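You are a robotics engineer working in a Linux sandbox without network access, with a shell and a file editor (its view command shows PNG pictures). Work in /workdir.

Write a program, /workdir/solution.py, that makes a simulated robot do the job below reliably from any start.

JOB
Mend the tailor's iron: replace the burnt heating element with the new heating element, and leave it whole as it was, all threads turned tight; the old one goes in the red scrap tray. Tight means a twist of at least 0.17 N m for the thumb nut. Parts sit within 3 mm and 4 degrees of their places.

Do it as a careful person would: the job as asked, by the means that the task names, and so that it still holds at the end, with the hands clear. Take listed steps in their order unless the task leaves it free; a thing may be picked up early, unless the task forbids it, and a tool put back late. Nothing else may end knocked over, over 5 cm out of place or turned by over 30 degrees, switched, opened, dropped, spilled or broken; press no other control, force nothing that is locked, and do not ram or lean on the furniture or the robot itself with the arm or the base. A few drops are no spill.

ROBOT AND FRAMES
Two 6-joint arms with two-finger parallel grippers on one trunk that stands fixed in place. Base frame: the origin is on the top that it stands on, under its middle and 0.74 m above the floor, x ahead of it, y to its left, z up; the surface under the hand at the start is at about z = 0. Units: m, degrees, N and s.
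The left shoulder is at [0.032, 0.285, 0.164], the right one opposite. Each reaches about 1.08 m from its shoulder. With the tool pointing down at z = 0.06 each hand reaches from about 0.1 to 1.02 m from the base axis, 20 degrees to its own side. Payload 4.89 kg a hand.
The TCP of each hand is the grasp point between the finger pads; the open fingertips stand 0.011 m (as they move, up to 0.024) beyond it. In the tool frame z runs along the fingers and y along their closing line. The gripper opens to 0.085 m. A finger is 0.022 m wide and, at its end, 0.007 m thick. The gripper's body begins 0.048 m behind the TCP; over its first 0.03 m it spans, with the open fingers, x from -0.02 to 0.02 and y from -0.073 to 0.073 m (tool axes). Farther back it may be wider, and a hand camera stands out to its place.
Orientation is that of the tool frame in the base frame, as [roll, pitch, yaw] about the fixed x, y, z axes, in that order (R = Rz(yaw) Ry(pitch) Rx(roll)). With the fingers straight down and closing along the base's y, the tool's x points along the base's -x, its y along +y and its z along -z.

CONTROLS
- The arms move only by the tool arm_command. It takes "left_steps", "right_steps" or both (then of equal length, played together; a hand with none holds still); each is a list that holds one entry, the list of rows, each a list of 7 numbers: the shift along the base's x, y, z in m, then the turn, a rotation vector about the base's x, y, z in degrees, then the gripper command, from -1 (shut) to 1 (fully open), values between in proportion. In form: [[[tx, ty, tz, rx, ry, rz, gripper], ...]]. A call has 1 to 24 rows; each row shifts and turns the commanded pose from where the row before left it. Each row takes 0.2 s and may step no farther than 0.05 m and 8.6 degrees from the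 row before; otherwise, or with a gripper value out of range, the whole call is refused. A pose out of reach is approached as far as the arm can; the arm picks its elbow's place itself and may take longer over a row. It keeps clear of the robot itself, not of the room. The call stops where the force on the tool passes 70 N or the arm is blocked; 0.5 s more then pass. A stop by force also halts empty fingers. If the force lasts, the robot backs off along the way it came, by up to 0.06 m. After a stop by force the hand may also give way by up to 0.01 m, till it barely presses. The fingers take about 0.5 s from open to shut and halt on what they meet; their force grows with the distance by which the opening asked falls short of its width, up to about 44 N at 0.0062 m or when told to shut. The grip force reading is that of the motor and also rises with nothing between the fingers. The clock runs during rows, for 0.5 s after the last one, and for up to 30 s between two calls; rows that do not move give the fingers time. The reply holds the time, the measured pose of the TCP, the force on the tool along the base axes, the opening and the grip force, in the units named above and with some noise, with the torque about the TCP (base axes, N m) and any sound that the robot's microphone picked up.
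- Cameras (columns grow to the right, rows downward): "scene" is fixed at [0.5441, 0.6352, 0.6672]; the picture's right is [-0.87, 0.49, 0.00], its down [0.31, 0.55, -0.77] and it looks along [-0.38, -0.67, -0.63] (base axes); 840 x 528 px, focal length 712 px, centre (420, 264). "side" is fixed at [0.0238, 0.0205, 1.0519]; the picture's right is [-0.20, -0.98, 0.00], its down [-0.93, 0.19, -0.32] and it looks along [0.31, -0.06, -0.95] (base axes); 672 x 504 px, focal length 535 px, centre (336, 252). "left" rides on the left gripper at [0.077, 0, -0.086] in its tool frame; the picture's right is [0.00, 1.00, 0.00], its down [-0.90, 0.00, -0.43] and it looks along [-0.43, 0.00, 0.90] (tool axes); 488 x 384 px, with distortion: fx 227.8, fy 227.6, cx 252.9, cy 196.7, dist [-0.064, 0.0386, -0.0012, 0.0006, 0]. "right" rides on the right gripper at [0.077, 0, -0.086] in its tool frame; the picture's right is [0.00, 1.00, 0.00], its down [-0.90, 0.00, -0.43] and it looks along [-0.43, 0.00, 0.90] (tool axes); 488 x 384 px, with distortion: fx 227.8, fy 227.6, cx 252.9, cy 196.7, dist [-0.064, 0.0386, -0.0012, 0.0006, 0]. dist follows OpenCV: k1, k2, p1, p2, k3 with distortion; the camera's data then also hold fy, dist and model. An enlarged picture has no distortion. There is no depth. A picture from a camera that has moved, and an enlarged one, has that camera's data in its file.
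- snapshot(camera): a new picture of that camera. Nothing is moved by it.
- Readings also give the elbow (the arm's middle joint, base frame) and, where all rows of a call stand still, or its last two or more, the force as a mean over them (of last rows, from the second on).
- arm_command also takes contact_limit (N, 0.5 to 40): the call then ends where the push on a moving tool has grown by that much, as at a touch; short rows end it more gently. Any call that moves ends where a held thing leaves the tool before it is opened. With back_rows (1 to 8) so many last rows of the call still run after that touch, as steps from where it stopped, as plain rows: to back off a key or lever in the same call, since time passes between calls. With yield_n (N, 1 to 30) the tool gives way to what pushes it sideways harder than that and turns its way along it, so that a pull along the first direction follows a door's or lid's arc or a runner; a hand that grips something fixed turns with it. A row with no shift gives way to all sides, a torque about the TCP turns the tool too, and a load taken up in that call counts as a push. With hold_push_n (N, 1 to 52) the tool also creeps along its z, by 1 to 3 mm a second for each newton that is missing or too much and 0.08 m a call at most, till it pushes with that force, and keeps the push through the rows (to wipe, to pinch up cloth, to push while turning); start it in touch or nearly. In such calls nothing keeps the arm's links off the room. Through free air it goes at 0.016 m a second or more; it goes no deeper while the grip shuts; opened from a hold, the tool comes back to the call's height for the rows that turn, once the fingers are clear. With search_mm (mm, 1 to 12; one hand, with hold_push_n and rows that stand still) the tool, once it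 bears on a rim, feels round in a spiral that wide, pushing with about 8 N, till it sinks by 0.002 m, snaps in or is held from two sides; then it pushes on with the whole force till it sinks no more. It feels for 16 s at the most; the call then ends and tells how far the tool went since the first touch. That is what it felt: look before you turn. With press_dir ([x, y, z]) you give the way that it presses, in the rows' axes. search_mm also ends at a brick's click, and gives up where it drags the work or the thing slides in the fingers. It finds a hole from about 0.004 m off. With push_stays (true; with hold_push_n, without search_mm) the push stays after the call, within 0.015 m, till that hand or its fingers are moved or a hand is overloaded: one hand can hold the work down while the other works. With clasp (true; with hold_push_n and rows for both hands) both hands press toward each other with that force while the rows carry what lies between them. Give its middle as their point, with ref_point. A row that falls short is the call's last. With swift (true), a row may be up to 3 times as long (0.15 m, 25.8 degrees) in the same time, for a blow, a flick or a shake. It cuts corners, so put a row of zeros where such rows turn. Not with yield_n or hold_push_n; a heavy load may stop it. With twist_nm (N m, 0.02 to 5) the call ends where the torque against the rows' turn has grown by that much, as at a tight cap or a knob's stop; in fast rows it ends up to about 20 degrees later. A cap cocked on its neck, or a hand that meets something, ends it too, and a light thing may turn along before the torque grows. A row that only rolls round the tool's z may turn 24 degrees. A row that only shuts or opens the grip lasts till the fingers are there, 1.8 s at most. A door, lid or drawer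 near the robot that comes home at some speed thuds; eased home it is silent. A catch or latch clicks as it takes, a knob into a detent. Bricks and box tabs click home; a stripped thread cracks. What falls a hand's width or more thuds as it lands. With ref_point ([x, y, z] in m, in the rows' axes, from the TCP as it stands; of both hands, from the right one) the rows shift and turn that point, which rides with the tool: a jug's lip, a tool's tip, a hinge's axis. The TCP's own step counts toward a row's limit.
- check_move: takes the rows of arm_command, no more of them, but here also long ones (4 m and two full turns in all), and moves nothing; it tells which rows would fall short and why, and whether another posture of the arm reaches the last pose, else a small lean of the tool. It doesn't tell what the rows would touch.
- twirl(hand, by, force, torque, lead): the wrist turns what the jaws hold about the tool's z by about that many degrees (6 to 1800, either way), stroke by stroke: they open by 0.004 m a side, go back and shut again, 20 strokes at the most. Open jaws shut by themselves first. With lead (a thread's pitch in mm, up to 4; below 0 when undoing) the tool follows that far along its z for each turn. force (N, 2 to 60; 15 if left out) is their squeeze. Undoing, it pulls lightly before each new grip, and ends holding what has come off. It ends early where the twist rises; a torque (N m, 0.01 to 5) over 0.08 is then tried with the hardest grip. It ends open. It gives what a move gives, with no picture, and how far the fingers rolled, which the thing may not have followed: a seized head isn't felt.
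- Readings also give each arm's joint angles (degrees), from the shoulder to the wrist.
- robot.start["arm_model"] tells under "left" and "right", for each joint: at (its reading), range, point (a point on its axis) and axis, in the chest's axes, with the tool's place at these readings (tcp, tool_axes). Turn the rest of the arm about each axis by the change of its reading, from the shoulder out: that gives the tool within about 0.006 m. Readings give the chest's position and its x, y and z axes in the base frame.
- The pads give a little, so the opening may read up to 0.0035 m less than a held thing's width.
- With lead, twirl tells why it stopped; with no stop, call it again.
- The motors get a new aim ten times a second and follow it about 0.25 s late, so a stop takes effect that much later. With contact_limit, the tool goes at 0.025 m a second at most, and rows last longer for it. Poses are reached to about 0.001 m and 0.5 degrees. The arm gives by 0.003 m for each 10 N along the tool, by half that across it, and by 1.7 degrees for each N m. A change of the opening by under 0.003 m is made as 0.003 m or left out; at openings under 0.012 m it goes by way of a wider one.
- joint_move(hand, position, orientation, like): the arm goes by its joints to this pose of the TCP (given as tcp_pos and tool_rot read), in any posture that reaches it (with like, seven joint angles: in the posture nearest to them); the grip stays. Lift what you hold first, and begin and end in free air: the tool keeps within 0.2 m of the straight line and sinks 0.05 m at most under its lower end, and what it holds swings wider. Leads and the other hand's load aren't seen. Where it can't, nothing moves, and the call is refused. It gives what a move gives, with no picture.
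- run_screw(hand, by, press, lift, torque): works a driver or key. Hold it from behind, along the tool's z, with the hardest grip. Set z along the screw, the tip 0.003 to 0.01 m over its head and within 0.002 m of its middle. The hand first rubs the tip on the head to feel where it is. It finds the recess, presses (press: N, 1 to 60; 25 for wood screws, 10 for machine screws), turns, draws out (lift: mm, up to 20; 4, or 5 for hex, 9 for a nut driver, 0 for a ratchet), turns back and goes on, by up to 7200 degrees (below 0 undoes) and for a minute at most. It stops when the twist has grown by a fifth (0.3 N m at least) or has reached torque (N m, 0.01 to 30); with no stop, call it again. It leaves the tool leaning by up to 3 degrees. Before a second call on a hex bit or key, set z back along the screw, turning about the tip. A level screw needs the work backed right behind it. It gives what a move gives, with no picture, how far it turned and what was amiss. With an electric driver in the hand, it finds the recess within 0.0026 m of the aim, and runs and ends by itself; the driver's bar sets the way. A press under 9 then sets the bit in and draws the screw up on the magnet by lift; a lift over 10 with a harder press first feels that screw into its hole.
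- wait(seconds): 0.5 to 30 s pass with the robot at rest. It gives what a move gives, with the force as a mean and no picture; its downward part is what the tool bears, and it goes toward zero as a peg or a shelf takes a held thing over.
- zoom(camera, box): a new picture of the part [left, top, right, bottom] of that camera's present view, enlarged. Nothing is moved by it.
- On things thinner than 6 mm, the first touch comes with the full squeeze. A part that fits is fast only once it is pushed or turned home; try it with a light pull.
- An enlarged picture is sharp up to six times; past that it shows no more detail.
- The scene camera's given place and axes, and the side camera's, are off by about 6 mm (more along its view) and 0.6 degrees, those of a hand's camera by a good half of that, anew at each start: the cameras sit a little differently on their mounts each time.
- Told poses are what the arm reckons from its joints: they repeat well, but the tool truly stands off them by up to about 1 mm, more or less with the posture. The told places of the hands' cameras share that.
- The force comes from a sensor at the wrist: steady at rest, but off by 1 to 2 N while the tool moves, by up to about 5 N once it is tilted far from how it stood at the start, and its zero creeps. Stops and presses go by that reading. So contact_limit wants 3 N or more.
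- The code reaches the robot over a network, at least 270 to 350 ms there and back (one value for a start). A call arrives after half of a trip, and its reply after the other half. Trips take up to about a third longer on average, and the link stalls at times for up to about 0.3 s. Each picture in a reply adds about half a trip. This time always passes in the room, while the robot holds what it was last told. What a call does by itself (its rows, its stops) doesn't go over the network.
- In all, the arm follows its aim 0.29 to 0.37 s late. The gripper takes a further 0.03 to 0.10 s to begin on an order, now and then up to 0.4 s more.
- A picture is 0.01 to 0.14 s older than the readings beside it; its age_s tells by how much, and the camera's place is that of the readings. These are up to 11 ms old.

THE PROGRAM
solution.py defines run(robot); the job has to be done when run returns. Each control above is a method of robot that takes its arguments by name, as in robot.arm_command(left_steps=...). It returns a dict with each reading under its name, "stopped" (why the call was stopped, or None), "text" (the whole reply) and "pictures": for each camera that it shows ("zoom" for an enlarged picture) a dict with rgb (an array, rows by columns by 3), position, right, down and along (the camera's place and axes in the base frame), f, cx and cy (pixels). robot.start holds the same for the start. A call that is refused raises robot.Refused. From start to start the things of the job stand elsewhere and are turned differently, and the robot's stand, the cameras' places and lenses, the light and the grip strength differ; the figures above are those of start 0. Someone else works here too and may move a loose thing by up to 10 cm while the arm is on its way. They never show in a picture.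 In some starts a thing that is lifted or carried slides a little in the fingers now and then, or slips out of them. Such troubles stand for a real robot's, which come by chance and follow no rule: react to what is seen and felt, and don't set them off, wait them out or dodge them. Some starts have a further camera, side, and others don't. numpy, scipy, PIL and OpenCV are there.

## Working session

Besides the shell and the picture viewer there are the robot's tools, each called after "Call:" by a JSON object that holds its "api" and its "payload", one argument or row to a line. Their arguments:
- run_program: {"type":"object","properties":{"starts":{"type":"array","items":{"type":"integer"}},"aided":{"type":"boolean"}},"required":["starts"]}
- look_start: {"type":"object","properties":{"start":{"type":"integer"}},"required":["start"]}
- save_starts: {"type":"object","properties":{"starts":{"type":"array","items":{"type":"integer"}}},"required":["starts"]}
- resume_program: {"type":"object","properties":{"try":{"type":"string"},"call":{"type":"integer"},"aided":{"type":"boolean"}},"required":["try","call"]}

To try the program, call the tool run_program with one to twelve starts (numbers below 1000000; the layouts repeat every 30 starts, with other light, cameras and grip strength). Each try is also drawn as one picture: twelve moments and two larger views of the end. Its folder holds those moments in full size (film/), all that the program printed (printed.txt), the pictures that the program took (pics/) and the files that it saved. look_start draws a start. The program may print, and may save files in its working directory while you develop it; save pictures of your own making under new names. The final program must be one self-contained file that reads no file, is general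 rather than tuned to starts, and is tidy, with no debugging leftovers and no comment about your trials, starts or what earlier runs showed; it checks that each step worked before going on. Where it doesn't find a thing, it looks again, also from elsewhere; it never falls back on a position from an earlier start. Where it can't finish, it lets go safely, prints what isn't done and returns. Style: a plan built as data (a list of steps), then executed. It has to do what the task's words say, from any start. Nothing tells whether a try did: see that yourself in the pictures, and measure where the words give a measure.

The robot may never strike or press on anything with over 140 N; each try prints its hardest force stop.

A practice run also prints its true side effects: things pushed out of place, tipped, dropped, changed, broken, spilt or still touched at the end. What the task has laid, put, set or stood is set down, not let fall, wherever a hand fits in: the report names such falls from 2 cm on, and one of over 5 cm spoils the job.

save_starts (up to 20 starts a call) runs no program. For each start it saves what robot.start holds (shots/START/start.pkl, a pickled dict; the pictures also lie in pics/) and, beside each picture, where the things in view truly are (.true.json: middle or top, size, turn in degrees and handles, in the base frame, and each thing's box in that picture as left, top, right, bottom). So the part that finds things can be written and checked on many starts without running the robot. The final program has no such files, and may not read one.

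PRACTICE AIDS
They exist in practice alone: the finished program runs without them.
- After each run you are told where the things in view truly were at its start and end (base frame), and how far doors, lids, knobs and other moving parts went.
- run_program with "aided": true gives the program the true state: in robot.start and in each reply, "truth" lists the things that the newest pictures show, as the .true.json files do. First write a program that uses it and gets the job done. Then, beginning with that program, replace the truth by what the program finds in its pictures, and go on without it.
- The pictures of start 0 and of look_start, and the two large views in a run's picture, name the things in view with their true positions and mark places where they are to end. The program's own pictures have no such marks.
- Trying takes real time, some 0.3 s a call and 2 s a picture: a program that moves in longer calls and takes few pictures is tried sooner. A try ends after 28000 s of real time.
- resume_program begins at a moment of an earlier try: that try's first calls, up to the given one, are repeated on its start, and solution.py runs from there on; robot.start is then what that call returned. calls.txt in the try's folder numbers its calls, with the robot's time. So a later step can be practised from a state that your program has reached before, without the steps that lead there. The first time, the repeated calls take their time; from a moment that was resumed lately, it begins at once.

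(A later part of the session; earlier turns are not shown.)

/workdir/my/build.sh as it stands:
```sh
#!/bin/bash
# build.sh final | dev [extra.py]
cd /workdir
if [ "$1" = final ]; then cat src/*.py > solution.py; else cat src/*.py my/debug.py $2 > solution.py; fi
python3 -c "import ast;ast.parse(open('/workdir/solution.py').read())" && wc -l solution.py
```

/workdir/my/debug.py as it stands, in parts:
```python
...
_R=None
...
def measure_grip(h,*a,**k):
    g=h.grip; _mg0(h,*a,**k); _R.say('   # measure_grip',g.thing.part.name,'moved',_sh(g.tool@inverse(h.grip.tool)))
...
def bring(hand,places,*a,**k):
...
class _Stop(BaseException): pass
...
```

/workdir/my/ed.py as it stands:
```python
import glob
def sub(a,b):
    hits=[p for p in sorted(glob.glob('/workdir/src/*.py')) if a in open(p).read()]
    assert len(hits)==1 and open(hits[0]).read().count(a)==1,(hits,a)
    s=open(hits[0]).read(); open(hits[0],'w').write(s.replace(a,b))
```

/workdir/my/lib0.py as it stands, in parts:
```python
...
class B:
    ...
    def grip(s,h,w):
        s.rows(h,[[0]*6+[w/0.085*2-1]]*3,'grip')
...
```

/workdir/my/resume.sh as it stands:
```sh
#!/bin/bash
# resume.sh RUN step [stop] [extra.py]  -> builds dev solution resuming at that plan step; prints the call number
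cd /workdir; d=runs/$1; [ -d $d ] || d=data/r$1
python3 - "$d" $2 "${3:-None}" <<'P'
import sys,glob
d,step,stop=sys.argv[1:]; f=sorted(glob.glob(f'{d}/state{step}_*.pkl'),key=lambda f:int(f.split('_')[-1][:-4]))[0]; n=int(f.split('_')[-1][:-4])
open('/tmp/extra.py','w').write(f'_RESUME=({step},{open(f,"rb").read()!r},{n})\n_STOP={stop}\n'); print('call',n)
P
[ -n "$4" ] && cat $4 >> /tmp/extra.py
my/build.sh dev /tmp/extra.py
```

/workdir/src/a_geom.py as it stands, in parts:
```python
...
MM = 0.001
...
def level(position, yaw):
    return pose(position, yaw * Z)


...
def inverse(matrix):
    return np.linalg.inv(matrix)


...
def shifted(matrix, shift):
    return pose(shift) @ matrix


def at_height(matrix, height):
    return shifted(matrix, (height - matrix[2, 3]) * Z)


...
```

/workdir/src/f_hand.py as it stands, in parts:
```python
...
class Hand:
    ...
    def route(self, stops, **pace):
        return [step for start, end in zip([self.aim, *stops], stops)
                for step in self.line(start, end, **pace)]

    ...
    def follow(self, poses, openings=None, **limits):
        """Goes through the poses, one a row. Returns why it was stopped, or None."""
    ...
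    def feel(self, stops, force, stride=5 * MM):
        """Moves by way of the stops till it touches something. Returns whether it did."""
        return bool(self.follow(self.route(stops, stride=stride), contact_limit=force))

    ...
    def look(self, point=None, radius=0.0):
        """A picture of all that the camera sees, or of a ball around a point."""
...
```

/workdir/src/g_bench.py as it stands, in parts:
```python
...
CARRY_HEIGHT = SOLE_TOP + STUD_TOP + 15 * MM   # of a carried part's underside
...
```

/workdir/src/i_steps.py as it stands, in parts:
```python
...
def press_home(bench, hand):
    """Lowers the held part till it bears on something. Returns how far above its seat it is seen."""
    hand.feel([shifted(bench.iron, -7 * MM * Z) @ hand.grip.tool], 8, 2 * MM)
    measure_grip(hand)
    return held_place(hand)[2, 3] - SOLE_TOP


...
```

```bash
cd /workdir; L=data/r031_start17/log.txt; sed -n '893,952p' $L | cut -c1-215; echo; sed -n '1028,1056p' $L | grep twist | cut -c1-215; echo;  sed -n '1133,1194p' $L | grep twist | cut -c1-200
```

```text
   # identify_nut mid[343.1, -101.2, 20.9] t0 b0
733 2189.5 r 24 d [-0.3, 0.7, 0.0] -167  -> [343.8, -102.4, 151.8] [-180.0, 0.1, -151.0] F [0.0, -0.1, -0.6] T [0.0, -0.03, -0.02] w 0.0317 j6 0.9  
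734 2191.6 r 5 d [-0.0, 0.1, -0.0] -29  -> [343.8, -102.3, 152.5] [180.0, 0.1, 179.9] F [0.3, -0.4, -1.1] T [0.05, 0.04, -0.01] w 0.0317 j6 30.0  
735 2197.2 r 23 d [-0.3, 0.4, -113.7] 0 {'contact_limit': 5} -> [343.2, -101.8, 39.1] [180.0, 0.1, -180.0] F [0.5, 0.1, -0.6] T [-0.01, 0.06, -0.01] w 0.0317 j6 30.1  
736 2198.9 r 2 d [0.0, 0.0, 0.0] 0  -> [343.1, -101.8, 38.9] [180.0, 0.1, -180.0] F [0.3, 0.1, -0.8] T [-0.01, 0.04, -0.01] w 0.022 j6 30.1  
737 2204.1 r 21 d [0.0, 0.0, 83.0] 0 {'contact_limit': 14} -> [343.0, -102.1, 122.6] [180.0, 0.1, -180.0] F [0.1, 0.0, -1.6] T [0.0, 0.01, -0.02] w 0.022 j6 30.0  
738 2210.7 r 18 d [-53.8, 41.1, -0.4] 90 {'contact_limit': 10} -> [289.3, -60.8, 121.9] [-179.9, 0.2, -89.6] F [0.5, 0.1, -1.0] T [-0.02, 0.08, -0.02] w 0.022 j6 -51.3  
739 zoom {'camera': 'right', 'box': [196, 201, 308, 289]} [nut [289, -60, 104] -67 0]
   # refine thumb nut mid[288.7, -59.2, 103.7] t0 b-116 s0.72 guess mid[289.3, -60.7, 104.4] t0 b-116
   # measure_grip thumb nut moved [-1.5, -0.6, -0.7] y-0.0 t0.0
740 2212.7 r 1 d [0.6, -1.4, 0.5] 0 {'contact_limit': 10} -> [289.8, -62.3, 122.7] [-179.9, 0.2, -89.7] F [0.3, 0.4, -1.0] T [-0.07, 0.04, -0.03] w 0.022 j6 -51.5  
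741 zoom {'camera': 'right', 'box': [212, 183, 294, 247]} [nut [289, -62, 105] -67 0]
   # find_stud [289.4, -60.6, 62.0] y-89.7 t0.0 guess [289.3, -60.4, 62.0] y-89.7 t0.0
742 2215.1 r 2 d [0.2, -0.0, -5.2] 0 {'contact_limit': 4} -> [289.6, -62.4, 117.9] [180.0, 0.2, -89.7] F [-0.1, 0.0, -1.5] T [0.0, -0.03, -0.01] w 0.022 j6 -51.5  
743 2220.2 r 24 d [0.2, 0.1, -28.3] 0 {'contact_limit': 3} -> [289.5, -62.2, 94.7] [180.0, 0.2, -89.7] F [0.2, 0.0, -0.6] T [-0.02, 0.12, -0.01] w 0.022 j6 -51.4 row 21 (right): touch; cmd now lies on the row's line
744 2221.9 r 2 d [0.0, 0.0, 0.0] 0  -> [289.5, -62.2, 94.7] [180.0, 0.2, -89.7] F [0.5, 0.0, -0.7] T [0.01, 0.08, 0.0] w 0.032 j6 -51.4  
745 2223.7 r 4 d [0.0, 0.0, 100.0] 0  -> [289.3, -62.5, 194.4] [179.9, -0.3, -89.7] F [0.1, 0.0, -1.6] T [-0.02, 0.0, -0.02] w 0.032 j6 -51.3  
746 2227.8 r 13 d [-0.8, 1.7, -42.6] -71  -> [288.8, -60.4, 152.6] [-179.9, 0.0, -160.5] F [0.0, 0.1, -0.7] T [-0.03, -0.02, 0.0] w 0.0851 j6 19.7  
747 zoom {'camera': 'right', 'box': [191, 144, 314, 241]} [nut [290, 127, 71] -171 0] [nut [289, -61, 77] -67 0] [soleplate [289, 16, 43] -90 0]
748 2233.6 r 21 d [0.0, -0.1, -0.2] 140  -> [288.9, -60.4, 152.2] [180.0, 0.0, -20.3] F [0.2, -0.2, -0.9] T [0.02, 0.03, 0.0] w 0.0851 j6 -120.5  
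749 zoom {'camera': 'right', 'box': [191, 144, 314, 241]} 
   # refine thumb nut mid[289.1, -60.8, 76.8] t0 b0 s0.70 guess mid[289.0, -60.6, 76.7] t0 b0
   # identify_nut mid[289.1, -60.8, 76.8] t0 b0
750 2239.4 r 13 d [0.2, -0.3, 36.4] -69  -> [288.5, -60.6, 188.7] [-179.8, 0.0, -89.8] F [0.2, 0.1, -1.5] T [-0.02, 0.03, -0.01] w 0.032 j6 -50.9  
751 2244.6 r 21 d [0.2, -0.1, -100.1] 0 {'contact_limit': 5} -> [288.9, -60.5, 89.0] [179.8, -0.1, -89.7] F [0.0, 0.3, 0.7] T [0.01, -0.03, -0.01] w 0.032 j6 -51.1  
752 2246.2 r 2 d [0.0, 0.0, 0.0] 0  -> [289.4, -60.4, 89.7] [179.9, -0.2, -89.7] F [1.7, -0.6, 1.6] T [0.02, -0.14, -0.01] w 0.022 j6 -51.1  
753 2249.8 r 9 d [0.0, 0.0, -0.7] 45  -> [288.5, -60.7, 89.8] [179.7, -0.1, -44.4] F [-2.0, -2.3, 4.1] T [-0.05, 0.06, -0.03] w 0.022 j6 -96.3  
754 2255.1 r 15 d [0.0, 0.0, 0.0] -90 {'twist_nm': 0.21} -> [290.3, -60.5, 89.9] [-179.7, 0.0, -134.3] F [3.5, -3.8, 5.7] T [-0.07, 0.0, 0.02] w 0.022 j6 -6.4  
755 2259.2 r 9 d [0.0, 0.0, 0.0] 90  -> [288.3, -60.2, 90.0] [179.7, -0.1, -44.4] F [-2.9, -0.6, 4.2] T [-0.06, 0.1, -0.04] w 0.022 j6 -96.2  
756 2264.4 r 15 d [0.0, 0.0, 0.0] -90 {'twist_nm': 0.21} -> [290.4, -60.3, 89.7] [-179.8, 0.0, -134.1] F [1.3, 0.5, 3.7] T [-0.04, -0.04, 0.07] w 0.022 j6 -6.7  
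757 2267.8 r 9 d [0.0, 0.0, 0.0] 90  -> [288.6, -60.6, 90.1] [179.7, 0.0, -44.7] F [-3.2, -1.8, 5.8] T [-0.06, 0.08, -0.05] w 0.022 j6 -96.1  
758 2273.5 r 15 d [0.0, 0.0, 0.0] -90 {'twist_nm': 0.21} -> [290.2, -60.6, 89.9] [-179.8, 0.1, -134.3] F [1.8, 0.4, 6.0] T [-0.15, 0.02, 0.07] w 0.022 j6 -6.5  
759 2277.3 r 9 d [0.0, 0.0, 0.0] 90  -> [288.5, -60.2, 90.0] [179.7, -0.1, -44.3] F [-2.7, -2.2, 5.1] T [-0.05, 0.02, -0.05] w 0.022 j6 -96.3  
760 2282.6 r 15 d [0.0, 0.0, 0.0] -90 {'twist_nm': 0.21} -> [290.3, -60.3, 89.9] [-179.7, 0.1, -134.0] F [1.9, 0.7, 5.8] T [-0.31, -0.09, 0.1] w 0.022 j6 -6.7  
761 2286.8 r 9 d [0.0, 0.0, 0.0] 90  -> [288.4, -60.6, 89.7] [179.7, -0.2, -44.4] F [-2.3, -1.4, 4.9] T [-0.01, 0.13, -0.04] w 0.022 j6 -96.2  
762 2292.4 r 15 d [0.0, 0.0, 0.0] -90 {'twist_nm': 0.21} -> [290.3, -60.6, 89.7] [-179.6, 0.0, -133.9] F [3.1, -2.3, 3.7] T [-0.24, -0.09, 0.11] w 0.022 j6 -6.8  
763 2296.1 r 9 d [0.0, 0.0, 0.0] 90  -> [288.2, -60.4, 89.7] [179.8, 0.1, -44.6] F [-4.4, -1.9, 5.2] T [-0.02, 0.07, -0.04] w 0.022 j6 -96.2  
764 2301.9 r 15 d [0.0, 0.0, 0.0] -90 {'twist_nm': 0.21} -> [290.6, -60.5, 89.5] [-179.7, 0.0, -134.1] F [4.9, -0.5, 4.7] T [-0.33, -0.06, 0.14] w 0.022 j6 -6.6  
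765 2305.9 r 9 d [0.0, 0.0, 0.0] 90  -> [288.5, -60.7, 89.9] [179.7, -0.1, -44.5] F [-1.2, -2.8, 4.9] T [-0.11, 0.13, -0.03] w 0.022 j6 -96.2  
766 2311.6 r 15 d [0.0, 0.0, 0.0] -90 {'twist_nm': 0.21} -> [290.1, -60.7, 89.8] [-179.6, 0.0, -134.3] F [3.7, -3.6, 4.6] T [0.04, 0.03, 0.03] w 0.022 j6 -6.5  
767 2315.3 r 9 d [0.0, 0.0, 0.0] 90  -> [288.4, -60.5, 89.9] [179.7, -0.1, -44.3] F [-4.2, -2.0, 5.6] T [-0.05, 0.13, -0.06] w 0.022 j6 -96.4  
768 2320.6 r 15 d [0.0, 0.0, 0.0] -90 {'twist_nm': 0.21} -> [290.4, -60.5, 89.7] [-179.8, 0.0, -134.1] F [3.4, -2.5, 2.7] T [-0.05, 0.17, 0.05] w 0.022 j6 -6.7  
769 2324.2 r 9 d [0.0, 0.0, 0.0] 90  -> [288.3, -60.6, 89.7] [179.7, 0.0, -44.3] F [-3.9, -2.1, 5.1] T [-0.06, 0.17, -0.01] w 0.0223 j6 -96.4  
770 2329.9 r 15 d [0.0, 0.0, 0.0] -90 {'twist_nm': 0.21} -> [290.3, -60.5, 89.9] [-179.7, 0.1, -134.2] F [3.0, -2.9, 4.9] T [-0.08, 0.02, 0.08] w 0.022 j6 -6.6  
771 2334.0 r 9 d [0.0, 0.0, 0.0] 90  -> [288.3, -60.5, 89.8] [179.6, 0.0, -44.5] F [-1.8, -2.2, 4.2] T [-0.18, 0.13, -0.03] w 0.022 j6 -96.3  
772 2339.6 r 15 d [0.0, 0.0, 0.0] -90 {'twist_nm': 0.21} -> [290.2, -60.5, 89.8] [-179.7, 0.1, -134.1] F [3.3, -4.5, 6.5] T [0.07, 0.17, 0.06] w 0.022 j6 -6.7  
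773 2343.3 r 9 d [0.0, 0.0, 0.0] 90  -> [288.6, -60.7, 90.0] [179.6, -0.1, -44.4] F [-2.3, -1.1, 5.0] T [-0.05, 0.16, -0.03] w 0.022 j6 -96.3  
774 2344.8 r 15 d [0.0, 0.0, 0.0] -90 {'twist_nm': 0.21} -> [288.7, -60.7, 90.0] [179.6, -0.1, -50.3] F [-0.3, -0.7, -0.2] T [0.08, 0.06, -0.24] w 0.022 j6 -90.4 row 3 (right): the torque grew by the amount asked; c
775 2348.3 r 9 d [0.4, -0.1, -2.2] 6  -> [288.5, -61.0, 90.1] [179.9, 0.0, -44.3] F [-4.1, -3.2, 5.5] T [0.04, 0.1, -0.09] w 0.0229 j6 -96.6  
776 2352.3 r 15 d [0.0, 0.0, 0.0] -90 {'twist_nm': 0.32} -> [289.3, -60.9, 89.7] [-179.8, -0.2, -95.3] F [-0.7, 0.2, -0.4] T [0.03, 0.03, -0.24] w 0.0223 j6 -45.4 row 10 (right): the torque grew by the amount asked;
777 2355.9 r 9 d [-0.2, 0.1, -1.9] 51  -> [288.9, -61.3, 89.8] [179.6, -0.2, -44.2] F [-2.6, -2.8, 3.5] T [-0.02, 0.07, -0.09] w 0.0229 j6 -96.6  
778 2357.3 r 15 d [0.0, 0.0, 0.0] -90 {'twist_nm': 0.21} -> [289.2, -61.4, 89.9] [179.8, -0.1, -48.5] F [0.2, 0.0, -1.8] T [0.01, 0.07, -0.55] w 0.0223 j6 -92.4 row 3 (right): the torque grew by the amount asked; cm
779 2358.9 r 2 d [0.0, 0.0, 0.0] 0  -> [289.2, -61.4, 89.8] [179.8, -0.1, -47.3] F [0.6, 0.0, -1.6] T [0.01, 0.08, -0.03] w 0.032 j6 -93.5  
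780 2360.8 r 4 d [0.0, 0.0, 100.0] 0  -> [289.0, -61.9, 190.0] [179.8, -0.1, -47.3] F [0.4, 0.0, -1.8] T [0.01, 0.06, -0.05] w 0.032 j6 -93.5  
781 2365.8 r 18 d [0.0, 0.1, -37.9] -112  -> [289.0, -61.9, 152.1] [179.8, -0.1, -159.1] F [0.7, -0.2, -1.0] T [0.04, 0.1, -0.01] w 0.0851 j6 18.1  
782 zoom {'camera': 'right', 'box': [192, 143, 313, 238]} [nut [290, 126, 71] -170 0] [nut [289, -62, 74] 63 0] [soleplate [289, 15, 43] -90 0]
783 2371.7 r 21 d [0.1, 0.2, -0.0] 140  -> [289.4, -61.5, 151.6] [179.7, -0.1, -19.6] F [0.4, 0.3, -1.1] T [-0.02, 0.06, -0.01] w 0.0851 j6 -121.2  
784 zoom {'camera': 'right', 'box': [191, 143, 312, 239]} 
   # refine thumb nut mid[288.7, -61.3, 74.4] t0 b0 s0.65 guess mid[288.8, -61.2, 74.4] t0 b0
   # identify_nut mid[288.7, -61.3, 74.4] t0 b0

850 2580.6 r 15 d [0.0, 0.0, 0.0] -90 {'twist_nm': 0.21} -> [288.7, -61.7, 90.1] [-179.9, 0.2, -134.3] F [3.4, -2.4, 5.1] T [-0.07, 0.09, 0.03] w 0.022 j6 -6.6  
852 2588.7 r 15 d [0.0, 0.0, 0.0] -90 {'twist_nm': 0.21} -> [289.1, -61.3, 89.8] [-179.8, 0.4, -134.2] F [5.5, 1.7, 3.1] T [-0.09, 0.03, 0.07] w 0.022 j6 -6.7  
854 2598.0 r 15 d [0.0, 0.0, 0.0] -90 {'twist_nm': 0.21} -> [288.9, -61.4, 89.9] [-179.6, 0.2, -134.1] F [2.1, 0.1, 5.9] T [-0.09, 0.01, 0.07] w 0.022 j6 -6.6  
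856 2606.1 r 15 d [0.0, 0.0, 0.0] -90 {'twist_nm': 0.21} -> [289.4, -61.4, 89.8] [-179.9, 0.4, -134.0] F [6.0, 1.6, 2.9] T [-0.08, -0.15, 0.1] w 0.022 j6 -6.9  
858 2614.2 r 15 d [0.0, 0.0, 0.0] -90 {'twist_nm': 0.21} -> [289.3, -61.1, 90.1] [-179.8, 0.4, -133.9] F [5.1, 1.3, 3.2] T [-0.07, -0.09, 0.1] w 0.022 j6 -6.9  
860 2622.0 r 15 d [0.0, 0.0, 0.0] -90 {'twist_nm': 0.21} -> [289.5, -61.3, 89.9] [-179.9, 0.4, -134.2] F [6.1, 1.2, 2.1] T [-0.04, -0.09, 0.08] w 0.022 j6 -6.7  
862 2630.7 r 15 d [0.0, 0.0, 0.0] -90 {'twist_nm': 0.21} -> [289.4, -61.7, 89.9] [-179.9, 0.3, -134.2] F [6.6, -2.3, 4.1] T [0.0, 0.07, 0.07] w 0.022 j6 -6.7  
864 2639.2 r 15 d [0.0, 0.0, 0.0] -90 {'twist_nm': 0.21} -> [289.9, -61.2, 89.7] [-179.8, 0.2, -134.2] F [5.2, 2.2, 0.5] T [-0.05, -0.14, 0.11] w 0.022 j6 -6.6  
866 2648.5 r 15 d [0.0, 0.0, 0.0] -90 {'twist_nm': 0.21} -> [289.4, -61.6, 89.8] [-179.6, 0.3, -134.3] F [6.9, -1.8, 3.2] T [0.08, 0.18, 0.04] w 0.022 j6 -6.4  
868 2657.0 r 15 d [0.0, 0.0, 0.0] -90 {'twist_nm': 0.21} -> [289.4, -61.5, 89.9] [-179.9, 0.3, -134.3] F [7.4, -1.1, 3.4] T [-0.1, 0.14, 0.06] w 0.022 j6 -6.6  
870 2662.5 r 15 d [0.0, 0.0, 0.0] -90 {'twist_nm': 0.21} -> [287.5, -61.5, 89.8] [-180.0, 0.3, -52.1] F [-1.0, 1.2, -1.5] T [-0.1, -0.06, -0.14] w 0.0223 j6 -88.8 row 4 (right): the torque grew by the amount asked; 
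872 2667.6 r 15 d [0.0, 0.0, 0.0] -90 {'twist_nm': 0.32} -> [288.0, -62.0, 90.0] [179.8, -0.1, -51.5] F [-0.2, -0.1, -1.0] T [-0.13, 0.0, -0.11] w 0.022 j6 -89.3 row 4 (right): the torque grew by the amount asked; c
874 2672.6 r 15 d [0.0, 0.0, 0.0] -90 {'twist_nm': 0.21} -> [288.0, -62.1, 89.9] [-180.0, -0.3, -53.2] F [0.6, 0.1, -0.9] T [-0.09, 0.0, -0.11] w 0.0223 j6 -87.6 row 4 (right): the torque grew by the amount asked; c

945 2891.7 r 15 d [0.0, 0.0, 0.0] -90 {'twist_nm': 0.21} -> [288.9, -61.9, 89.8] [-179.9, 0.1, -134.4] F [5.1, 1.3, 3.1] T [-0.05, 0.02, 0.02] w 0.022 j6 -6.5  
947 2899.6 r 15 d [0.0, 0.0, 0.0] -90 {'twist_nm': 0.21} -> [289.0, -62.0, 90.0] [-180.0, 0.3, -134.4] F [5.6, 1.8, 2.5] T [-0.09, -0.06, 0.03] w 0.022 j6 -6.6  
949 2907.4 r 15 d [0.0, 0.0, 0.0] -90 {'twist_nm': 0.21} -> [289.0, -61.9, 89.8] [-180.0, 0.2, -134.4] F [4.9, 0.5, 2.4] T [0.0, -0.14, 0.02] w 0.022 j6 -6.5  
951 2915.6 r 15 d [0.0, 0.0, 0.0] -90 {'twist_nm': 0.21} -> [288.9, -61.9, 90.0] [-179.9, 0.3, -134.3] F [5.8, 2.4, 2.3] T [-0.09, 0.16, 0.02] w 0.022 j6 -6.7  
953 2923.7 r 15 d [0.0, 0.0, 0.0] -90 {'twist_nm': 0.21} -> [289.3, -61.9, 89.8] [-179.9, 0.2, -134.2] F [5.5, 1.7, 4.9] T [-0.16, 0.04, 0.11] w 0.022 j6 -6.7  
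955 2932.3 r 15 d [0.0, 0.0, 0.0] -90 {'twist_nm': 0.21} -> [288.5, -62.6, 89.8] [-179.8, 0.2, -134.7] F [3.6, -2.0, 4.2] T [-0.04, 0.03, 0.03] w 0.022 j6 -6.2  
957 2940.1 r 15 d [0.0, 0.0, 0.0] -90 {'twist_nm': 0.21} -> [289.4, -61.9, 90.2] [180.0, 0.3, -134.4] F [5.1, 1.4, 3.3] T [-0.04, -0.19, 0.01] w 0.022 j6 -6.6  
959 2947.9 r 15 d [0.0, 0.0, 0.0] -90 {'twist_nm': 0.21} -> [289.6, -61.7, 90.1] [179.9, 0.3, -134.3] F [5.6, 0.7, 2.7] T [0.02, -0.11, 0.02] w 0.022 j6 -6.8  
961 2955.8 r 15 d [0.0, 0.0, 0.0] -90 {'twist_nm': 0.21} -> [289.6, -61.8, 89.9] [180.0, 0.3, -134.5] F [5.3, 1.4, 2.9] T [-0.11, -0.12, 0.03] w 0.022 j6 -6.6  
963 2963.6 r 15 d [0.0, 0.0, 0.0] -90 {'twist_nm': 0.21} -> [289.6, -61.8, 90.1] [-179.9, 0.2, -134.4] F [4.5, 1.5, 3.2] T [-0.01, -0.21, 0.09] w 0.022 j6 -6.6  
965 2970.5 r 15 d [0.0, 0.0, 0.0] -90 {'twist_nm': 0.21} -> [288.2, -61.8, 90.3] [-179.9, -0.2, -64.6] F [1.1, 1.7, -1.9] T [-0.11, 0.04, -0.1] w 0.022 j6 -76.2 row 4 (right): the torque grew by the a
967 2978.5 r 15 d [0.0, 0.0, 0.0] -90 {'twist_nm': 0.32} -> [288.8, -62.0, 89.6] [-179.8, -0.2, -101.8] F [0.3, 1.0, -1.3] T [-0.01, 0.05, -0.03] w 0.0223 j6 -39.0 row 12 (right): the torque grew by t
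969 2986.2 r 15 d [0.0, 0.0, 0.0] -90 {'twist_nm': 0.21} -> [289.1, -62.2, 88.4] [180.0, -0.1, -134.7] F [4.2, 1.1, -1.5] T [-0.01, 0.03, 0.02] w 0.0232 j6 -6.4  
971 2994.3 r 15 d [0.0, 0.0, 0.0] -90 {'twist_nm': 0.21} -> [288.7, -62.6, 88.0] [-179.9, 0.1, -134.7] F [5.1, -1.7, -1.2] T [0.01, 0.13, -0.01] w 0.0223 j6 -6.2  
973 3003.0 r 15 d [0.0, 0.0, 0.0] -90 {'twist_nm': 0.21} -> [289.1, -62.2, 88.2] [179.9, 0.2, -134.3] F [5.2, 0.5, 0.8] T [0.08, 0.16, 0.0] w 0.022 j6 -6.7  
975 3011.1 r 15 d [0.0, 0.0, 0.0] -90 {'twist_nm': 0.21} -> [288.5, -62.3, 88.0] [-179.9, 0.1, -134.6] F [3.3, 1.2, -1.5] T [0.04, -0.01, 0.01] w 0.022 j6 -6.4  
977 3019.0 r 15 d [0.0, 0.0, 0.0] -90 {'twist_nm': 0.21} -> [289.2, -61.7, 88.5] [-180.0, 0.3, -134.4] F [6.4, 2.8, -1.2] T [-0.09, 0.04, 0.01] w 0.022 j6 -6.6  
979 3027.5 r 15 d [0.0, 0.0, 0.0] -90 {'twist_nm': 0.21} -> [288.9, -62.2, 88.7] [-180.0, 0.3, -134.6] F [4.2, 2.0, 0.3] T [-0.07, 0.03, 0.02] w 0.022 j6 -6.4  
981 3035.6 r 15 d [0.0, 0.0, 0.0] -90 {'twist_nm': 0.21} -> [289.1, -62.2, 88.2] [179.9, 0.1, -134.5] F [4.1, 2.0, -1.9] T [-0.11, 0.01, 0.01] w 0.022 j6 -6.6  
983 3043.3 r 15 d [0.0, 0.0, 0.0] -90 {'twist_nm': 0.21} -> [288.7, -62.5, 88.3] [179.9, 0.2, -134.6] F [3.5, 1.7, -2.0] T [-0.05, 0.02, 0.0] w 0.022 j6 -6.4  
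985 3051.6 r 15 d [0.0, 0.0, 0.0] -90 {'twist_nm': 0.21} -> [288.9, -62.0, 88.6] [-179.7, 0.2, -134.4] F [3.8, 1.2, 0.1] T [-0.01, 0.02, 0.01] w 0.022 j6 -6.4  
987 3059.7 r 15 d [0.0, 0.0, 0.0] -90 {'twist_nm': 0.21} -> [288.7, -62.2, 88.6] [-180.0, 0.1, -134.4] F [3.4, 1.8, -0.5] T [-0.05, -0.02, 0.0] w 0.022 j6 -6.6  
989 3068.2 r 15 d [0.0, 0.0, 0.0] -90 {'twist_nm': 0.21} -> [288.8, -62.0, 88.1] [179.9, 0.1, -134.6] F [4.2, 0.7, -1.4] T [0.23, 0.05, 0.03] w 0.022 j6 -6.4  
991 3076.5 r 15 d [0.0, 0.0, 0.0] -90 {'twist_nm': 0.21} -> [288.5, -62.3, 88.0] [-179.8, 0.2, -134.5] F [4.6, -2.0, -1.3] T [0.03, 0.02, 0.0] w 0.022 j6 -6.4  
993 3084.8 r 15 d [0.0, 0.0, 0.0] -90 {'twist_nm': 0.21} -> [288.8, -62.1, 88.0] [-179.9, 0.2, -134.7] F [4.3, 2.1, -1.2] T [-0.07, 0.07, 0.01] w 0.022 j6 -6.2  
995 3092.2 r 15 d [0.0, 0.0, 0.0] -90 {'twist_nm': 0.21} -> [288.3, -62.2, 88.9] [-179.7, 0.0, -94.9] F [2.2, 2.1, -1.8] T [-0.08, -0.1, -0.24] w 0.022 j6 -45.9 row 10 (right): the torque grew by the 
997 3097.7 r 15 d [0.0, 0.0, 0.0] -90 {'twist_nm': 0.32} -> [287.7, -62.0, 88.8] [-179.9, 0.0, -57.5] F [1.5, 1.5, -1.3] T [0.02, 0.1, -0.32] w 0.022 j6 -83.3 row 4 (right): the torque grew by the amo
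999 3102.9 r 15 d [0.0, 0.0, 0.0] -90 {'twist_nm': 0.21} -> [287.6, -61.7, 88.4] [-179.9, 0.0, -56.6] F [0.3, 1.3, -1.7] T [0.08, -0.28, -0.3] w 0.022 j6 -84.2 row 3 (right): the torque grew by the am
```

```bash
cd /workdir; L=data/r031_start17/log.txt; sed -n '540,571p' $L | cut -c1-235; echo; for d in runs/029_start{4,8,13,21,22} runs/031_start*; do echo $d; awk '/===== 11/{f=1} /===== 12/{f=0} f' $d/log.txt | grep -A3 "'contact_limit': 8" | grep -E "contact_limit': 8|refine" | cut -c1-150; done
```

```text
433 1262.7 l 21 d [0.4, 1.5, -100.0] 0 {'contact_limit': 5} -> [589.5, 412.4, 83.0] [179.9, -0.9, 90.4] F [0.3, 1.6, 1.5] T [-0.23, 0.04, 0.01] w 0.052 j6 -103.0  
434 1264.4 l 2 d [0.0, 0.0, 0.0] 0  -> [589.5, 412.4, 83.3] [179.8, -1.0, 90.4] F [-0.3, 1.1, 2.7] T [-0.3, -0.11, -0.13] w 0.0272 j6 -103.0  
435 1270.0 l 23 d [0.0, 0.0, 91.1] 0 {'contact_limit': 14} -> [589.3, 412.5, 174.3] [179.9, -0.9, 90.4] F [0.4, 0.8, -5.2] T [-0.14, 0.05, -0.01] w 0.0272 j6 -103.0  
436 zoom {'camera': 'left', 'box': [41, 33, 464, 366]} [hood [589, 405, 141] -90 0]
   # refine hood [588.6, 415.9, 91.4] y-89.5 t0.4 s0.77 guess [589.4, 413.8, 91.3] y-89.6 t0.9
   # measure_grip hood moved [-2.1, -0.8, 0.1] y0.1 t1.2
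437 1288.4 l 24 d [-263.4, -174.6, -2.4] 0 {'contact_limit': 10} -> [326.5, 237.7, 172.7] [179.9, -0.9, 90.5] F [0.4, 0.8, -4.6] T [-0.12, 0.05, -0.01] w 0.0272 j6 -78.9  
438 1298.3 l 14 d [-37.2, -207.9, 0.0] 0 {'contact_limit': 10} -> [289.5, 30.4, 172.3] [179.9, -0.9, 90.4] F [0.2, 0.7, -4.5] T [-0.11, 0.02, 0.0] w 0.0272 j6 -46.9  
439 zoom {'camera': 'left', 'box': [39, 29, 465, 364]} [hood [289, 23, 138] -90 0]
   # refine hood [288.8, 31.4, 88.4] y-89.5 t0.8 s0.79 guess [288.8, 33.8, 89.4] y-89.5 t0.4
   # measure_grip hood moved [2.4, -0.0, -1.0] y-0.0 t1.2
440 1300.7 l 2 d [0.8, 3.6, -7.1] 0 {'contact_limit': 10} -> [290.2, 34.5, 165.5] [-179.8, -0.3, 90.4] F [-0.5, 0.3, -3.5] T [-0.06, -0.09, 0.0] w 0.0272 j6 -47.7  
441 1306.7 l 24 d [0.0, -0.3, -46.7] 0 {'contact_limit': 8} -> [289.9, 34.0, 119.8] [-179.8, -0.3, 90.4] F [0.1, 0.2, -3.7] T [-0.03, -0.02, 0.01] w 0.0272 j6 -47.6  
442 1309.1 l 8 d [0.0, -0.1, -15.6] 0 {'contact_limit': 8} -> [289.9, 33.5, 111.6] [-179.8, -0.2, 90.5] F [-0.1, -0.2, -2.0] T [-0.03, -0.1, -0.01] w 0.0272 j6 -47.6 row 8 (left): touch; cmd now lies on the row's line, as far along as 
443 zoom {'camera': 'left', 'box': [41, 33, 462, 365]} [hood [290, 26, 78] -90 1]
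   # refine hood [288.7, 33.0, 28.1] y-89.4 t0.6 s0.68 guess [288.8, 33.5, 27.7] y-89.4 t0.2
   # measure_grip hood moved [0.5, -0.1, 0.4] y-0.0 t0.7
444 1314.0 l 15 d [0.0, 0.0, -1.0] 0  -> [289.5, 33.9, 111.4] [-179.8, -0.3, 90.5] F [0.1, 0.6, -2.8] T [-0.01, 0.01, -0.01] w 0.0272 j6 -47.6  
445 1315.6 l 5 d [-0.6, -0.2, -8.1] 0 {'contact_limit': 8} -> [289.4, 33.9, 111.4] [-179.9, -0.4, 90.5] F [0.4, 0.4, -2.2] T [-0.09, 0.03, 0.08] w 0.0272 j6 -47.5 row 4 (left): touch; cmd now lies on the row's line, as far along as the
446 zoom {'camera': 'left', 'box': [41, 34, 462, 366]} [new [289, 18, 38] -90 0] [hood [289, 26, 78] -90 1]
   # refine hood [288.7, 35.9, 28.5] y-89.6 t1.2 s0.66 guess [288.3, 33.7, 27.9] y-89.4 t0.3
   # measure_grip hood moved [-2.2, 0.4, 0.6] y-0.2 t0.9
447 1320.5 l 15 d [0.0, 0.0, -1.0] 0  -> [289.5, 34.3, 111.0] [179.7, -0.5, 90.4] F [-0.5, -0.2, -0.6] T [-0.08, -0.19, -0.09] w 0.0272 j6 -47.3  
448 1322.2 l 5 d [-0.9, -3.7, -7.7] 0 {'contact_limit': 8} -> [289.5, 33.6, 111.2] [179.8, -0.9, 90.5] F [-0.1, 1.3, -2.3] T [-0.39, -0.06, 0.04] w 0.0272 j6 -47.1 row 4 (left): touch; cmd now lies on the row's line, as far along as th
449 zoom {'camera': 'left', 'box': [39, 30, 465, 365]} [hood [290, 25, 78] -90 1]
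   # refine hood [288.9, 32.9, 28.1] y-89.4 t0.5 s0.67 guess [289.2, 36.3, 28.3] y-89.6 t0.7
   # measure_grip hood moved [3.4, -0.4, -0.2] y0.2 t0.2
450 1324.8 l 2 d [0.0, 0.0, 0.0] 0  -> [290.3, 34.4, 110.8] [179.8, -1.0, 90.5] F [0.3, 0.0, 0.7] T [0.0, 0.03, 0.0] w 0.0524 j6 -47.2  
451 1326.6 l 4 d [0.0, 0.0, 100.0] 0  -> [289.9, 34.5, 210.4] [179.8, -1.4, 90.5] F [0.7, 0.6, 0.5] T [-0.09, 0.09, -0.01] w 0.0524 j6 -47.1  
452 zoom {'camera': 'left', 'box': [113, 57, 389, 274]} [hood [289, 25, 78] -90 1]
   # refine hood [288.7, 32.9, 28.3] y-89.4 t0.3 s0.80 guess [288.8, 33.6, 26.0] y-89.7 t0.0
===== 12 screw on the heel nut call 452 attempt 0

runs/029_start4
281 940.8 l 24 d [-0.2, 0.3, -48.0] 0 {'contact_limit': 8} -> [289.5, -72.0, 116.7] [180.0, -0.3, 90.3] F [0.8, 0.2, -3.5] T [-0.05, 0.12, 0.02] w 0.0
282 943.1 l 7 d [-0.1, 0.1, -14.0] 0 {'contact_limit': 8} -> [289.3, -71.8, 109.4] [180.0, -0.4, 90.3] F [0.9, 0.1, -0.8] T [0.2, 0.21, 0.07] w 0.0272
   # refine hood [289.2, -68.9, 26.4] y-89.5 t0.2 s0.89 guess [289.5, -69.7, 26.1] y-89.5 t0.4
runs/029_start8
299 919.0 l 24 d [0.2, -0.2, -46.8] 0 {'contact_limit': 8} -> [288.1, 30.0, 123.9] [178.2, -1.0, 89.9] F [0.5, -0.8, -4.8] T [0.08, 0.06, 0.04] w 0.02
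300 921.5 l 8 d [0.1, -0.1, -15.6] 0 {'contact_limit': 8} -> [288.6, 29.8, 114.0] [178.3, -1.2, 90.0] F [0.9, -0.3, -4.5] T [0.02, 0.11, 0.03] w 0.027
   # refine hood [288.8, 30.6, 26.1] y-90.2 t0.5 s0.72 guess [289.3, 30.8, 25.8] y-90.0 t0.3
runs/029_start13
288 901.4 l 24 d [0.2, 0.0, -46.5] 0 {'contact_limit': 8} -> [239.5, -19.3, 118.5] [-179.9, 0.1, 90.6] F [1.3, 0.3, -4.5] T [-0.06, 0.18, 0.01] w 0.02
289 903.9 l 8 d [0.1, 0.0, -15.5] 0 {'contact_limit': 8} -> [239.7, -19.3, 109.4] [-179.9, -0.3, 90.4] F [1.2, -0.1, -3.9] T [0.05, 0.1, 0.03] w 0.027
   # refine hood [240.4, -18.3, 25.9] y-89.2 t0.5 s0.90 guess [240.6, -18.2, 26.2] y-89.3 t0.3
runs/029_start21
292 937.9 l 24 d [0.0, 0.2, -46.6] 0 {'contact_limit': 8} -> [238.7, 31.6, 118.5] [179.8, 0.1, 90.4] F [0.3, 0.0, -4.4] T [0.02, 0.01, 0.01] w 0.0277 
293 940.5 l 8 d [0.0, 0.1, -15.5] 0 {'contact_limit': 8} -> [239.1, 31.8, 109.0] [179.8, -0.1, 90.4] F [-0.1, -0.3, -2.7] T [0.1, 0.0, 0.0] w 0.0274 j
   # refine hood [239.4, 33.3, 26.0] y-89.5 t0.5 s0.78 guess [239.8, 33.2, 25.9] y-89.5 t0.3
runs/029_start22
284 880.8 l 24 d [-0.1, 0.1, -47.9] 0 {'contact_limit': 8} -> [289.1, 30.4, 115.4] [179.6, 0.0, 89.9] F [-0.3, -0.6, -4.6] T [0.05, -0.05, -0.01] w 0.
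285 883.0 l 7 d [-0.0, 0.0, -14.0] 0 {'contact_limit': 8} -> [289.4, 30.1, 108.6] [179.8, -0.4, 90.0] F [0.1, -0.6, -2.5] T [0.25, 0.09, -0.01] w 0.02
   # refine hood [288.9, 31.7, 25.6] y-90.4 t0.5 s0.84 guess [289.2, 32.0, 25.6] y-90.3 t0.1
runs/031_start14
301 950.7 l 24 d [0.1, -0.2, -47.8] 0 {'contact_limit': 8} -> [289.8, -15.9, 116.3] [179.1, 0.0, 89.8] F [-0.8, 0.6, 0.0] T [0.06, -0.08, 0.02] w 0.02
302 952.2 l 7 d [0.0, -0.1, -13.9] 0 {'contact_limit': 8} -> [289.7, -15.9, 116.3] [179.1, 0.0, 89.8] F [-1.0, -0.4, -1.8] T [0.03, -0.2, 0.08] w 0.02
   # refine hood [288.7, -16.4, 27.8] y-90.5 t0.5 s0.89 guess [290.9, -15.8, 33.8] y-90.3 t0.3
305 958.7 l 4 d [1.4, -0.1, -7.0] 0 {'contact_limit': 8} -> [289.9, -16.0, 114.4] [179.3, -0.2, 89.8] F [-0.8, -1.3, -5.3] T [0.16, -0.11, 0.03] w 0.0
   # refine hood [289.8, -15.3, 26.2] y-90.4 t0.7 s0.87 guess [288.6, -16.2, 25.9] y-90.5 t0.5
runs/031_start17
441 1306.7 l 24 d [0.0, -0.3, -46.7] 0 {'contact_limit': 8} -> [289.9, 34.0, 119.8] [-179.8, -0.3, 90.4] F [0.1, 0.2, -3.7] T [-0.03, -0.02, 0.01] w 0
442 1309.1 l 8 d [0.0, -0.1, -15.6] 0 {'contact_limit': 8} -> [289.9, 33.5, 111.6] [-179.8, -0.2, 90.5] F [-0.1, -0.2, -2.0] T [-0.03, -0.1, -0.01] w 
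   # refine hood [288.7, 33.0, 28.1] y-89.4 t0.6 s0.68 guess [288.8, 33.5, 27.7] y-89.4 t0.2
445 1315.6 l 5 d [-0.6, -0.2, -8.1] 0 {'contact_limit': 8} -> [289.4, 33.9, 111.4] [-179.9, -0.4, 90.5] F [0.4, 0.4, -2.2] T [-0.09, 0.03, 0.08] w 0.0
   # refine hood [288.7, 35.9, 28.5] y-89.6 t1.2 s0.66 guess [288.3, 33.7, 27.9] y-89.4 t0.3
448 1322.2 l 5 d [-0.9, -3.7, -7.7] 0 {'contact_limit': 8} -> [289.5, 33.6, 111.2] [179.8, -0.9, 90.5] F [-0.1, 1.3, -2.3] T [-0.39, -0.06, 0.04] w 0.
   # refine hood [288.9, 32.9, 28.1] y-89.4 t0.5 s0.67 guess [289.2, 36.3, 28.3] y-89.6 t0.7
runs/031_start20
402 1266.7 l 24 d [-0.1, 0.0, -47.9] 0 {'contact_limit': 8} -> [239.3, 31.6, 116.0] [179.6, -0.3, 89.3] F [0.3, -0.3, -4.2] T [0.03, 0.03, 0.01] w 0.0
403 1268.7 l 7 d [-0.0, 0.0, -14.0] 0 {'contact_limit': 8} -> [239.9, 31.1, 111.2] [179.7, 0.0, 89.3] F [-0.3, -1.2, -3.2] T [0.31, -0.19, -0.01] w 0.
   # refine hood [239.2, 29.7, 27.8] y-90.7 t0.4 s0.81 guess [240.0, 30.8, 27.5] y-90.7 t0.1
406 1274.9 l 4 d [0.7, 0.5, -7.8] 0 {'contact_limit': 8} -> [239.5, 31.1, 109.0] [179.5, -0.3, 89.5] F [-0.9, -0.6, -1.0] T [0.36, -0.15, 0.04] w 0.02
   # refine hood [239.0, 33.5, 26.7] y-90.4 t0.1 s0.77 guess [239.1, 30.1, 25.6] y-90.5 t0.2
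runs/031_start27
325 1051.7 l 24 d [0.2, 0.0, -48.0] 0 {'contact_limit': 8} -> [289.0, -19.4, 115.7] [-179.7, 0.0, 90.3] F [0.5, 0.6, -4.2] T [-0.11, 0.07, 0.01] w 0.0
326 1053.6 l 7 d [0.1, 0.0, -14.0] 0 {'contact_limit': 8} -> [288.7, -18.7, 110.4] [-179.8, 0.3, 90.3] F [0.5, 0.2, -3.6] T [-0.01, 0.06, 0.01] w 0.02
   # refine hood [288.5, -19.7, 28.0] y-89.5 t0.6 s0.83 guess [288.4, -18.3, 27.4] y-89.6 t0.4
329 1060.3 l 5 d [-0.9, 1.2, -8.0] 0 {'contact_limit': 8} -> [289.1, -18.7, 108.5] [-179.8, -0.1, 90.4] F [-0.5, 0.3, -1.0] T [0.22, -0.03, 0.08] w 0.
   # refine hood [288.8, -18.7, 25.8] y-89.5 t0.7 s0.84 guess [288.9, -19.1, 26.1] y-89.4 t0.4
runs/031_start29
319 991.5 l 24 d [0.2, 0.0, -48.0] 0 {'contact_limit': 8} -> [289.9, -68.1, 115.7] [179.9, -0.2, 90.1] F [0.8, 0.2, -4.2] T [-0.04, 0.12, 0.02] w 0.02
320 993.6 l 7 d [0.0, 0.0, -14.0] 0 {'contact_limit': 8} -> [289.9, -67.9, 109.0] [179.6, -0.3, 90.2] F [0.1, 0.4, -0.9] T [-0.13, 0.06, 0.02] w 0.027
   # refine hood [290.5, -67.8, 26.5] y-89.7 t2.4 s0.85 guess [289.6, -67.3, 26.6] y-89.6 t0.5
runs/031_start5
301 978.2 l 24 d [-0.1, -0.0, -46.7] 0 {'contact_limit': 8} -> [239.7, 32.5, 119.6] [179.8, -0.2, 89.7] F [-0.4, -1.1, -4.0] T [0.09, -0.05, 0.02] w 0
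302 980.6 l 8 d [-0.0, -0.0, -15.6] 0 {'contact_limit': 8} -> [240.0, 32.5, 110.7] [179.9, -0.3, 89.7] F [-0.5, -1.4, -4.5] T [0.14, -0.05, 0.0] w 0.0
   # refine hood [240.3, 33.0, 27.6] y-90.2 t0.6 s0.86 guess [240.4, 31.6, 27.1] y-90.2 t0.1
305 987.1 l 4 d [0.0, -2.4, -7.6] 0 {'contact_limit': 8} -> [239.8, 32.0, 109.2] [179.7, -0.9, 89.8] F [-1.2, -1.1, -1.5] T [0.35, -0.13, 0.07] w 0.02
   # refine hood [240.2, 32.0, 25.6] y-90.1 t0.5 s0.84 guess [240.4, 33.4, 26.1] y-90.1 t0.1
```

```bash
cd /workdir
python3 - <<'E'
import sys; sys.path.insert(0,'/workdir/my')
from ed import sub
sub('''        way = self.route(stops, stride=0.12, turn=45)
        way = way[::-(len(way) // 24 + 1)][::-1]
''','''        way = self.route(stops, stride=0.3, turn=90)[:24]
''')
E
cat > my/x_hang.py <<'E'
def lower_on_studs(bench, hand):
    measure_grip(hand)
    bring(hand, [at_height(bench.iron, height) for height in (CARRY_HEIGHT, CARRY_HEIGHT - 8 * MM)])
    print('first', round(press_home(bench, hand)*1e3,1), round(hand.tool[2,3]*1e3,1))
    base=bench.iron@hand.grip.tool
    for dx,dy,yaw in [(0,0,0),(3,0,0),(-3,0,0),(0,3,0),(0,-3,0),(3,3,0),(-3,-3,0),(3,-3,0),(-3,3,0),(0,0,2),(0,0,-2),(3,0,0),(0,0,0),(-3,0,0),(0,0,0),(0,3,0),(0,0,0),(0,-3,0),(0,0,0)]:
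        t=bench.iron@level((dx*MM,dy*MM,0),yaw)@inverse(bench.iron)@base
        up=shifted(t,7*MM*Z)
        hand.follow([at_height(hand.aim,up[2,3])]*2+[up]*3); f=hand.force.copy()
        hand.feel([shifted(t,-7*MM*Z)],10,2*MM)
        z=hand.tool[2,3]; v=hand.look(bench.iron[:3,3],0.05)
        print((dx,dy,yaw),'side force',f.round(1),'z',round((z-base[2,3])*1e3,1),'call',_R.n)
    raise _Stop()
E
my/resume.sh 031_start17 11 None my/x_hang.py
```

```text
call 419
1650 solution.py
```

Call:
{"api": "resume_program", "payload": {
  "try": "031_start17",
  "call": 419,
  "aided": true
}}

```text
start 17: the program ran to its end; ended at 1403 s after 81 calls; force stops 0; side effects: tailor hood is still touched; picture: runs/032_start17/film.png
truly, at the start (base frame, m): new heating element middle [0.362, -0.333, 0.022], turned -119.0 degrees; iron hood middle [0.29, 0.024, 0.076], turned -90.0 degrees; thumb nut middle [0.29, 0.126, 0.071], turned -90.0 degrees; thumb nut middle [0.29, -0.062, 0.071], turned -90.0 degrees; red scrap tray inside top [0.355, 0.295, 0.004], turned -90.0 degrees; leaflet middle [0.613, -0.018, 0.133], turned -89.0 degrees; element rest middle [0.33, -0.24, 0.007], turned -90.0 degrees; iron soleplate middle [0.29, 0.015, 0.043], turned -90.0 degrees; scrap tray middle [0.355, 0.295, 0.014], turned -90.0 degrees
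truly, at the end (base frame, m): new heating element middle [0.29, 0.019, 0.038], turned -90.0 degrees; iron hood middle [0.29, 0.025, 0.076], turned -90.0 degrees; thumb nut middle [0.289, 0.192, 0.009], turned 44.0 degrees; thumb nut middle [0.401, -0.151, 0.009], turned -38.0 degrees; burnt heating element middle [0.356, 0.296, 0.016], turned 180.0 degrees; red scrap tray inside top [0.355, 0.295, 0.004], turned -90.0 degrees; iron soleplate middle [0.29, 0.016, 0.043], turned -90.0 degrees; scrap tray middle [0.355, 0.295, 0.014], turned -90.0 degrees; element rest middle [0.331, -0.24, 0.007], turned -90.0 degrees; leaflet middle [0.613, -0.018, 0.133], turned -89.0 degrees
first 0.5 108.9
(0, 0, 0) side force [ 1.1  0.6 -4.3] z 0.3 call 446
(3, 0, 0) side force [ 0.5  2.  -5. ] z 0.3 call 449
(-3, 0, 0) side force [ 0.  -7.  -5.8] z 1.0 call 452
(0, 3, 0) side force [-4.6  0.1 -4.4] z 1.4 call 455
(0, -3, 0) side force [ 3.8 -0.5 -4.5] z 0.3 call 458
(3, 3, 0) side force [-5.5  4.9 -4.7] z 3.2 call 461
(-3, -3, 0) side force [ 4.5 -7.  -5.8] z 2.5 call 464
(3, -3, 0) side force [ 1.   4.3 -4. ] z 1.5 call 467
(-3, 3, 0) side force [-6.3 -6.1 -4.7] z 3.7 call 470
(0, 0, 2) side force [ 0.   1.6 -3.3] z 3.0 call 473
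(0, 0, -2) side force [-0.3  0.6 -4. ] z 0.8 call 476
(3, 0, 0) side force [-0.8  4.6 -5.5] z 1.6 call 479
(0, 0, 0) side force [-0.5 -0.2 -4. ] z 0.8 call 482
(-3, 0, 0) side force [-0.7 -4.6 -6.6] z 0.8 call 485
(0, 0, 0) side force [ 0.7  0.9 -5.5] z 0.8 call 488
(0, 3, 0) side force [-5.7  0.9 -5.6] z 1.9 call 491
(0, 0, 0) side force [-0.9  0.5 -4.9] z 0.8 call 494
(0, -3, 0) side force [ 3.8 -0.5 -5.2] z 0.7 call 497
(0, 0, 0) side force [ 0.   0.6 -4.8] z 0.7 call 500
DEV STOP
calls 500 time 1402.0 MB 197
```

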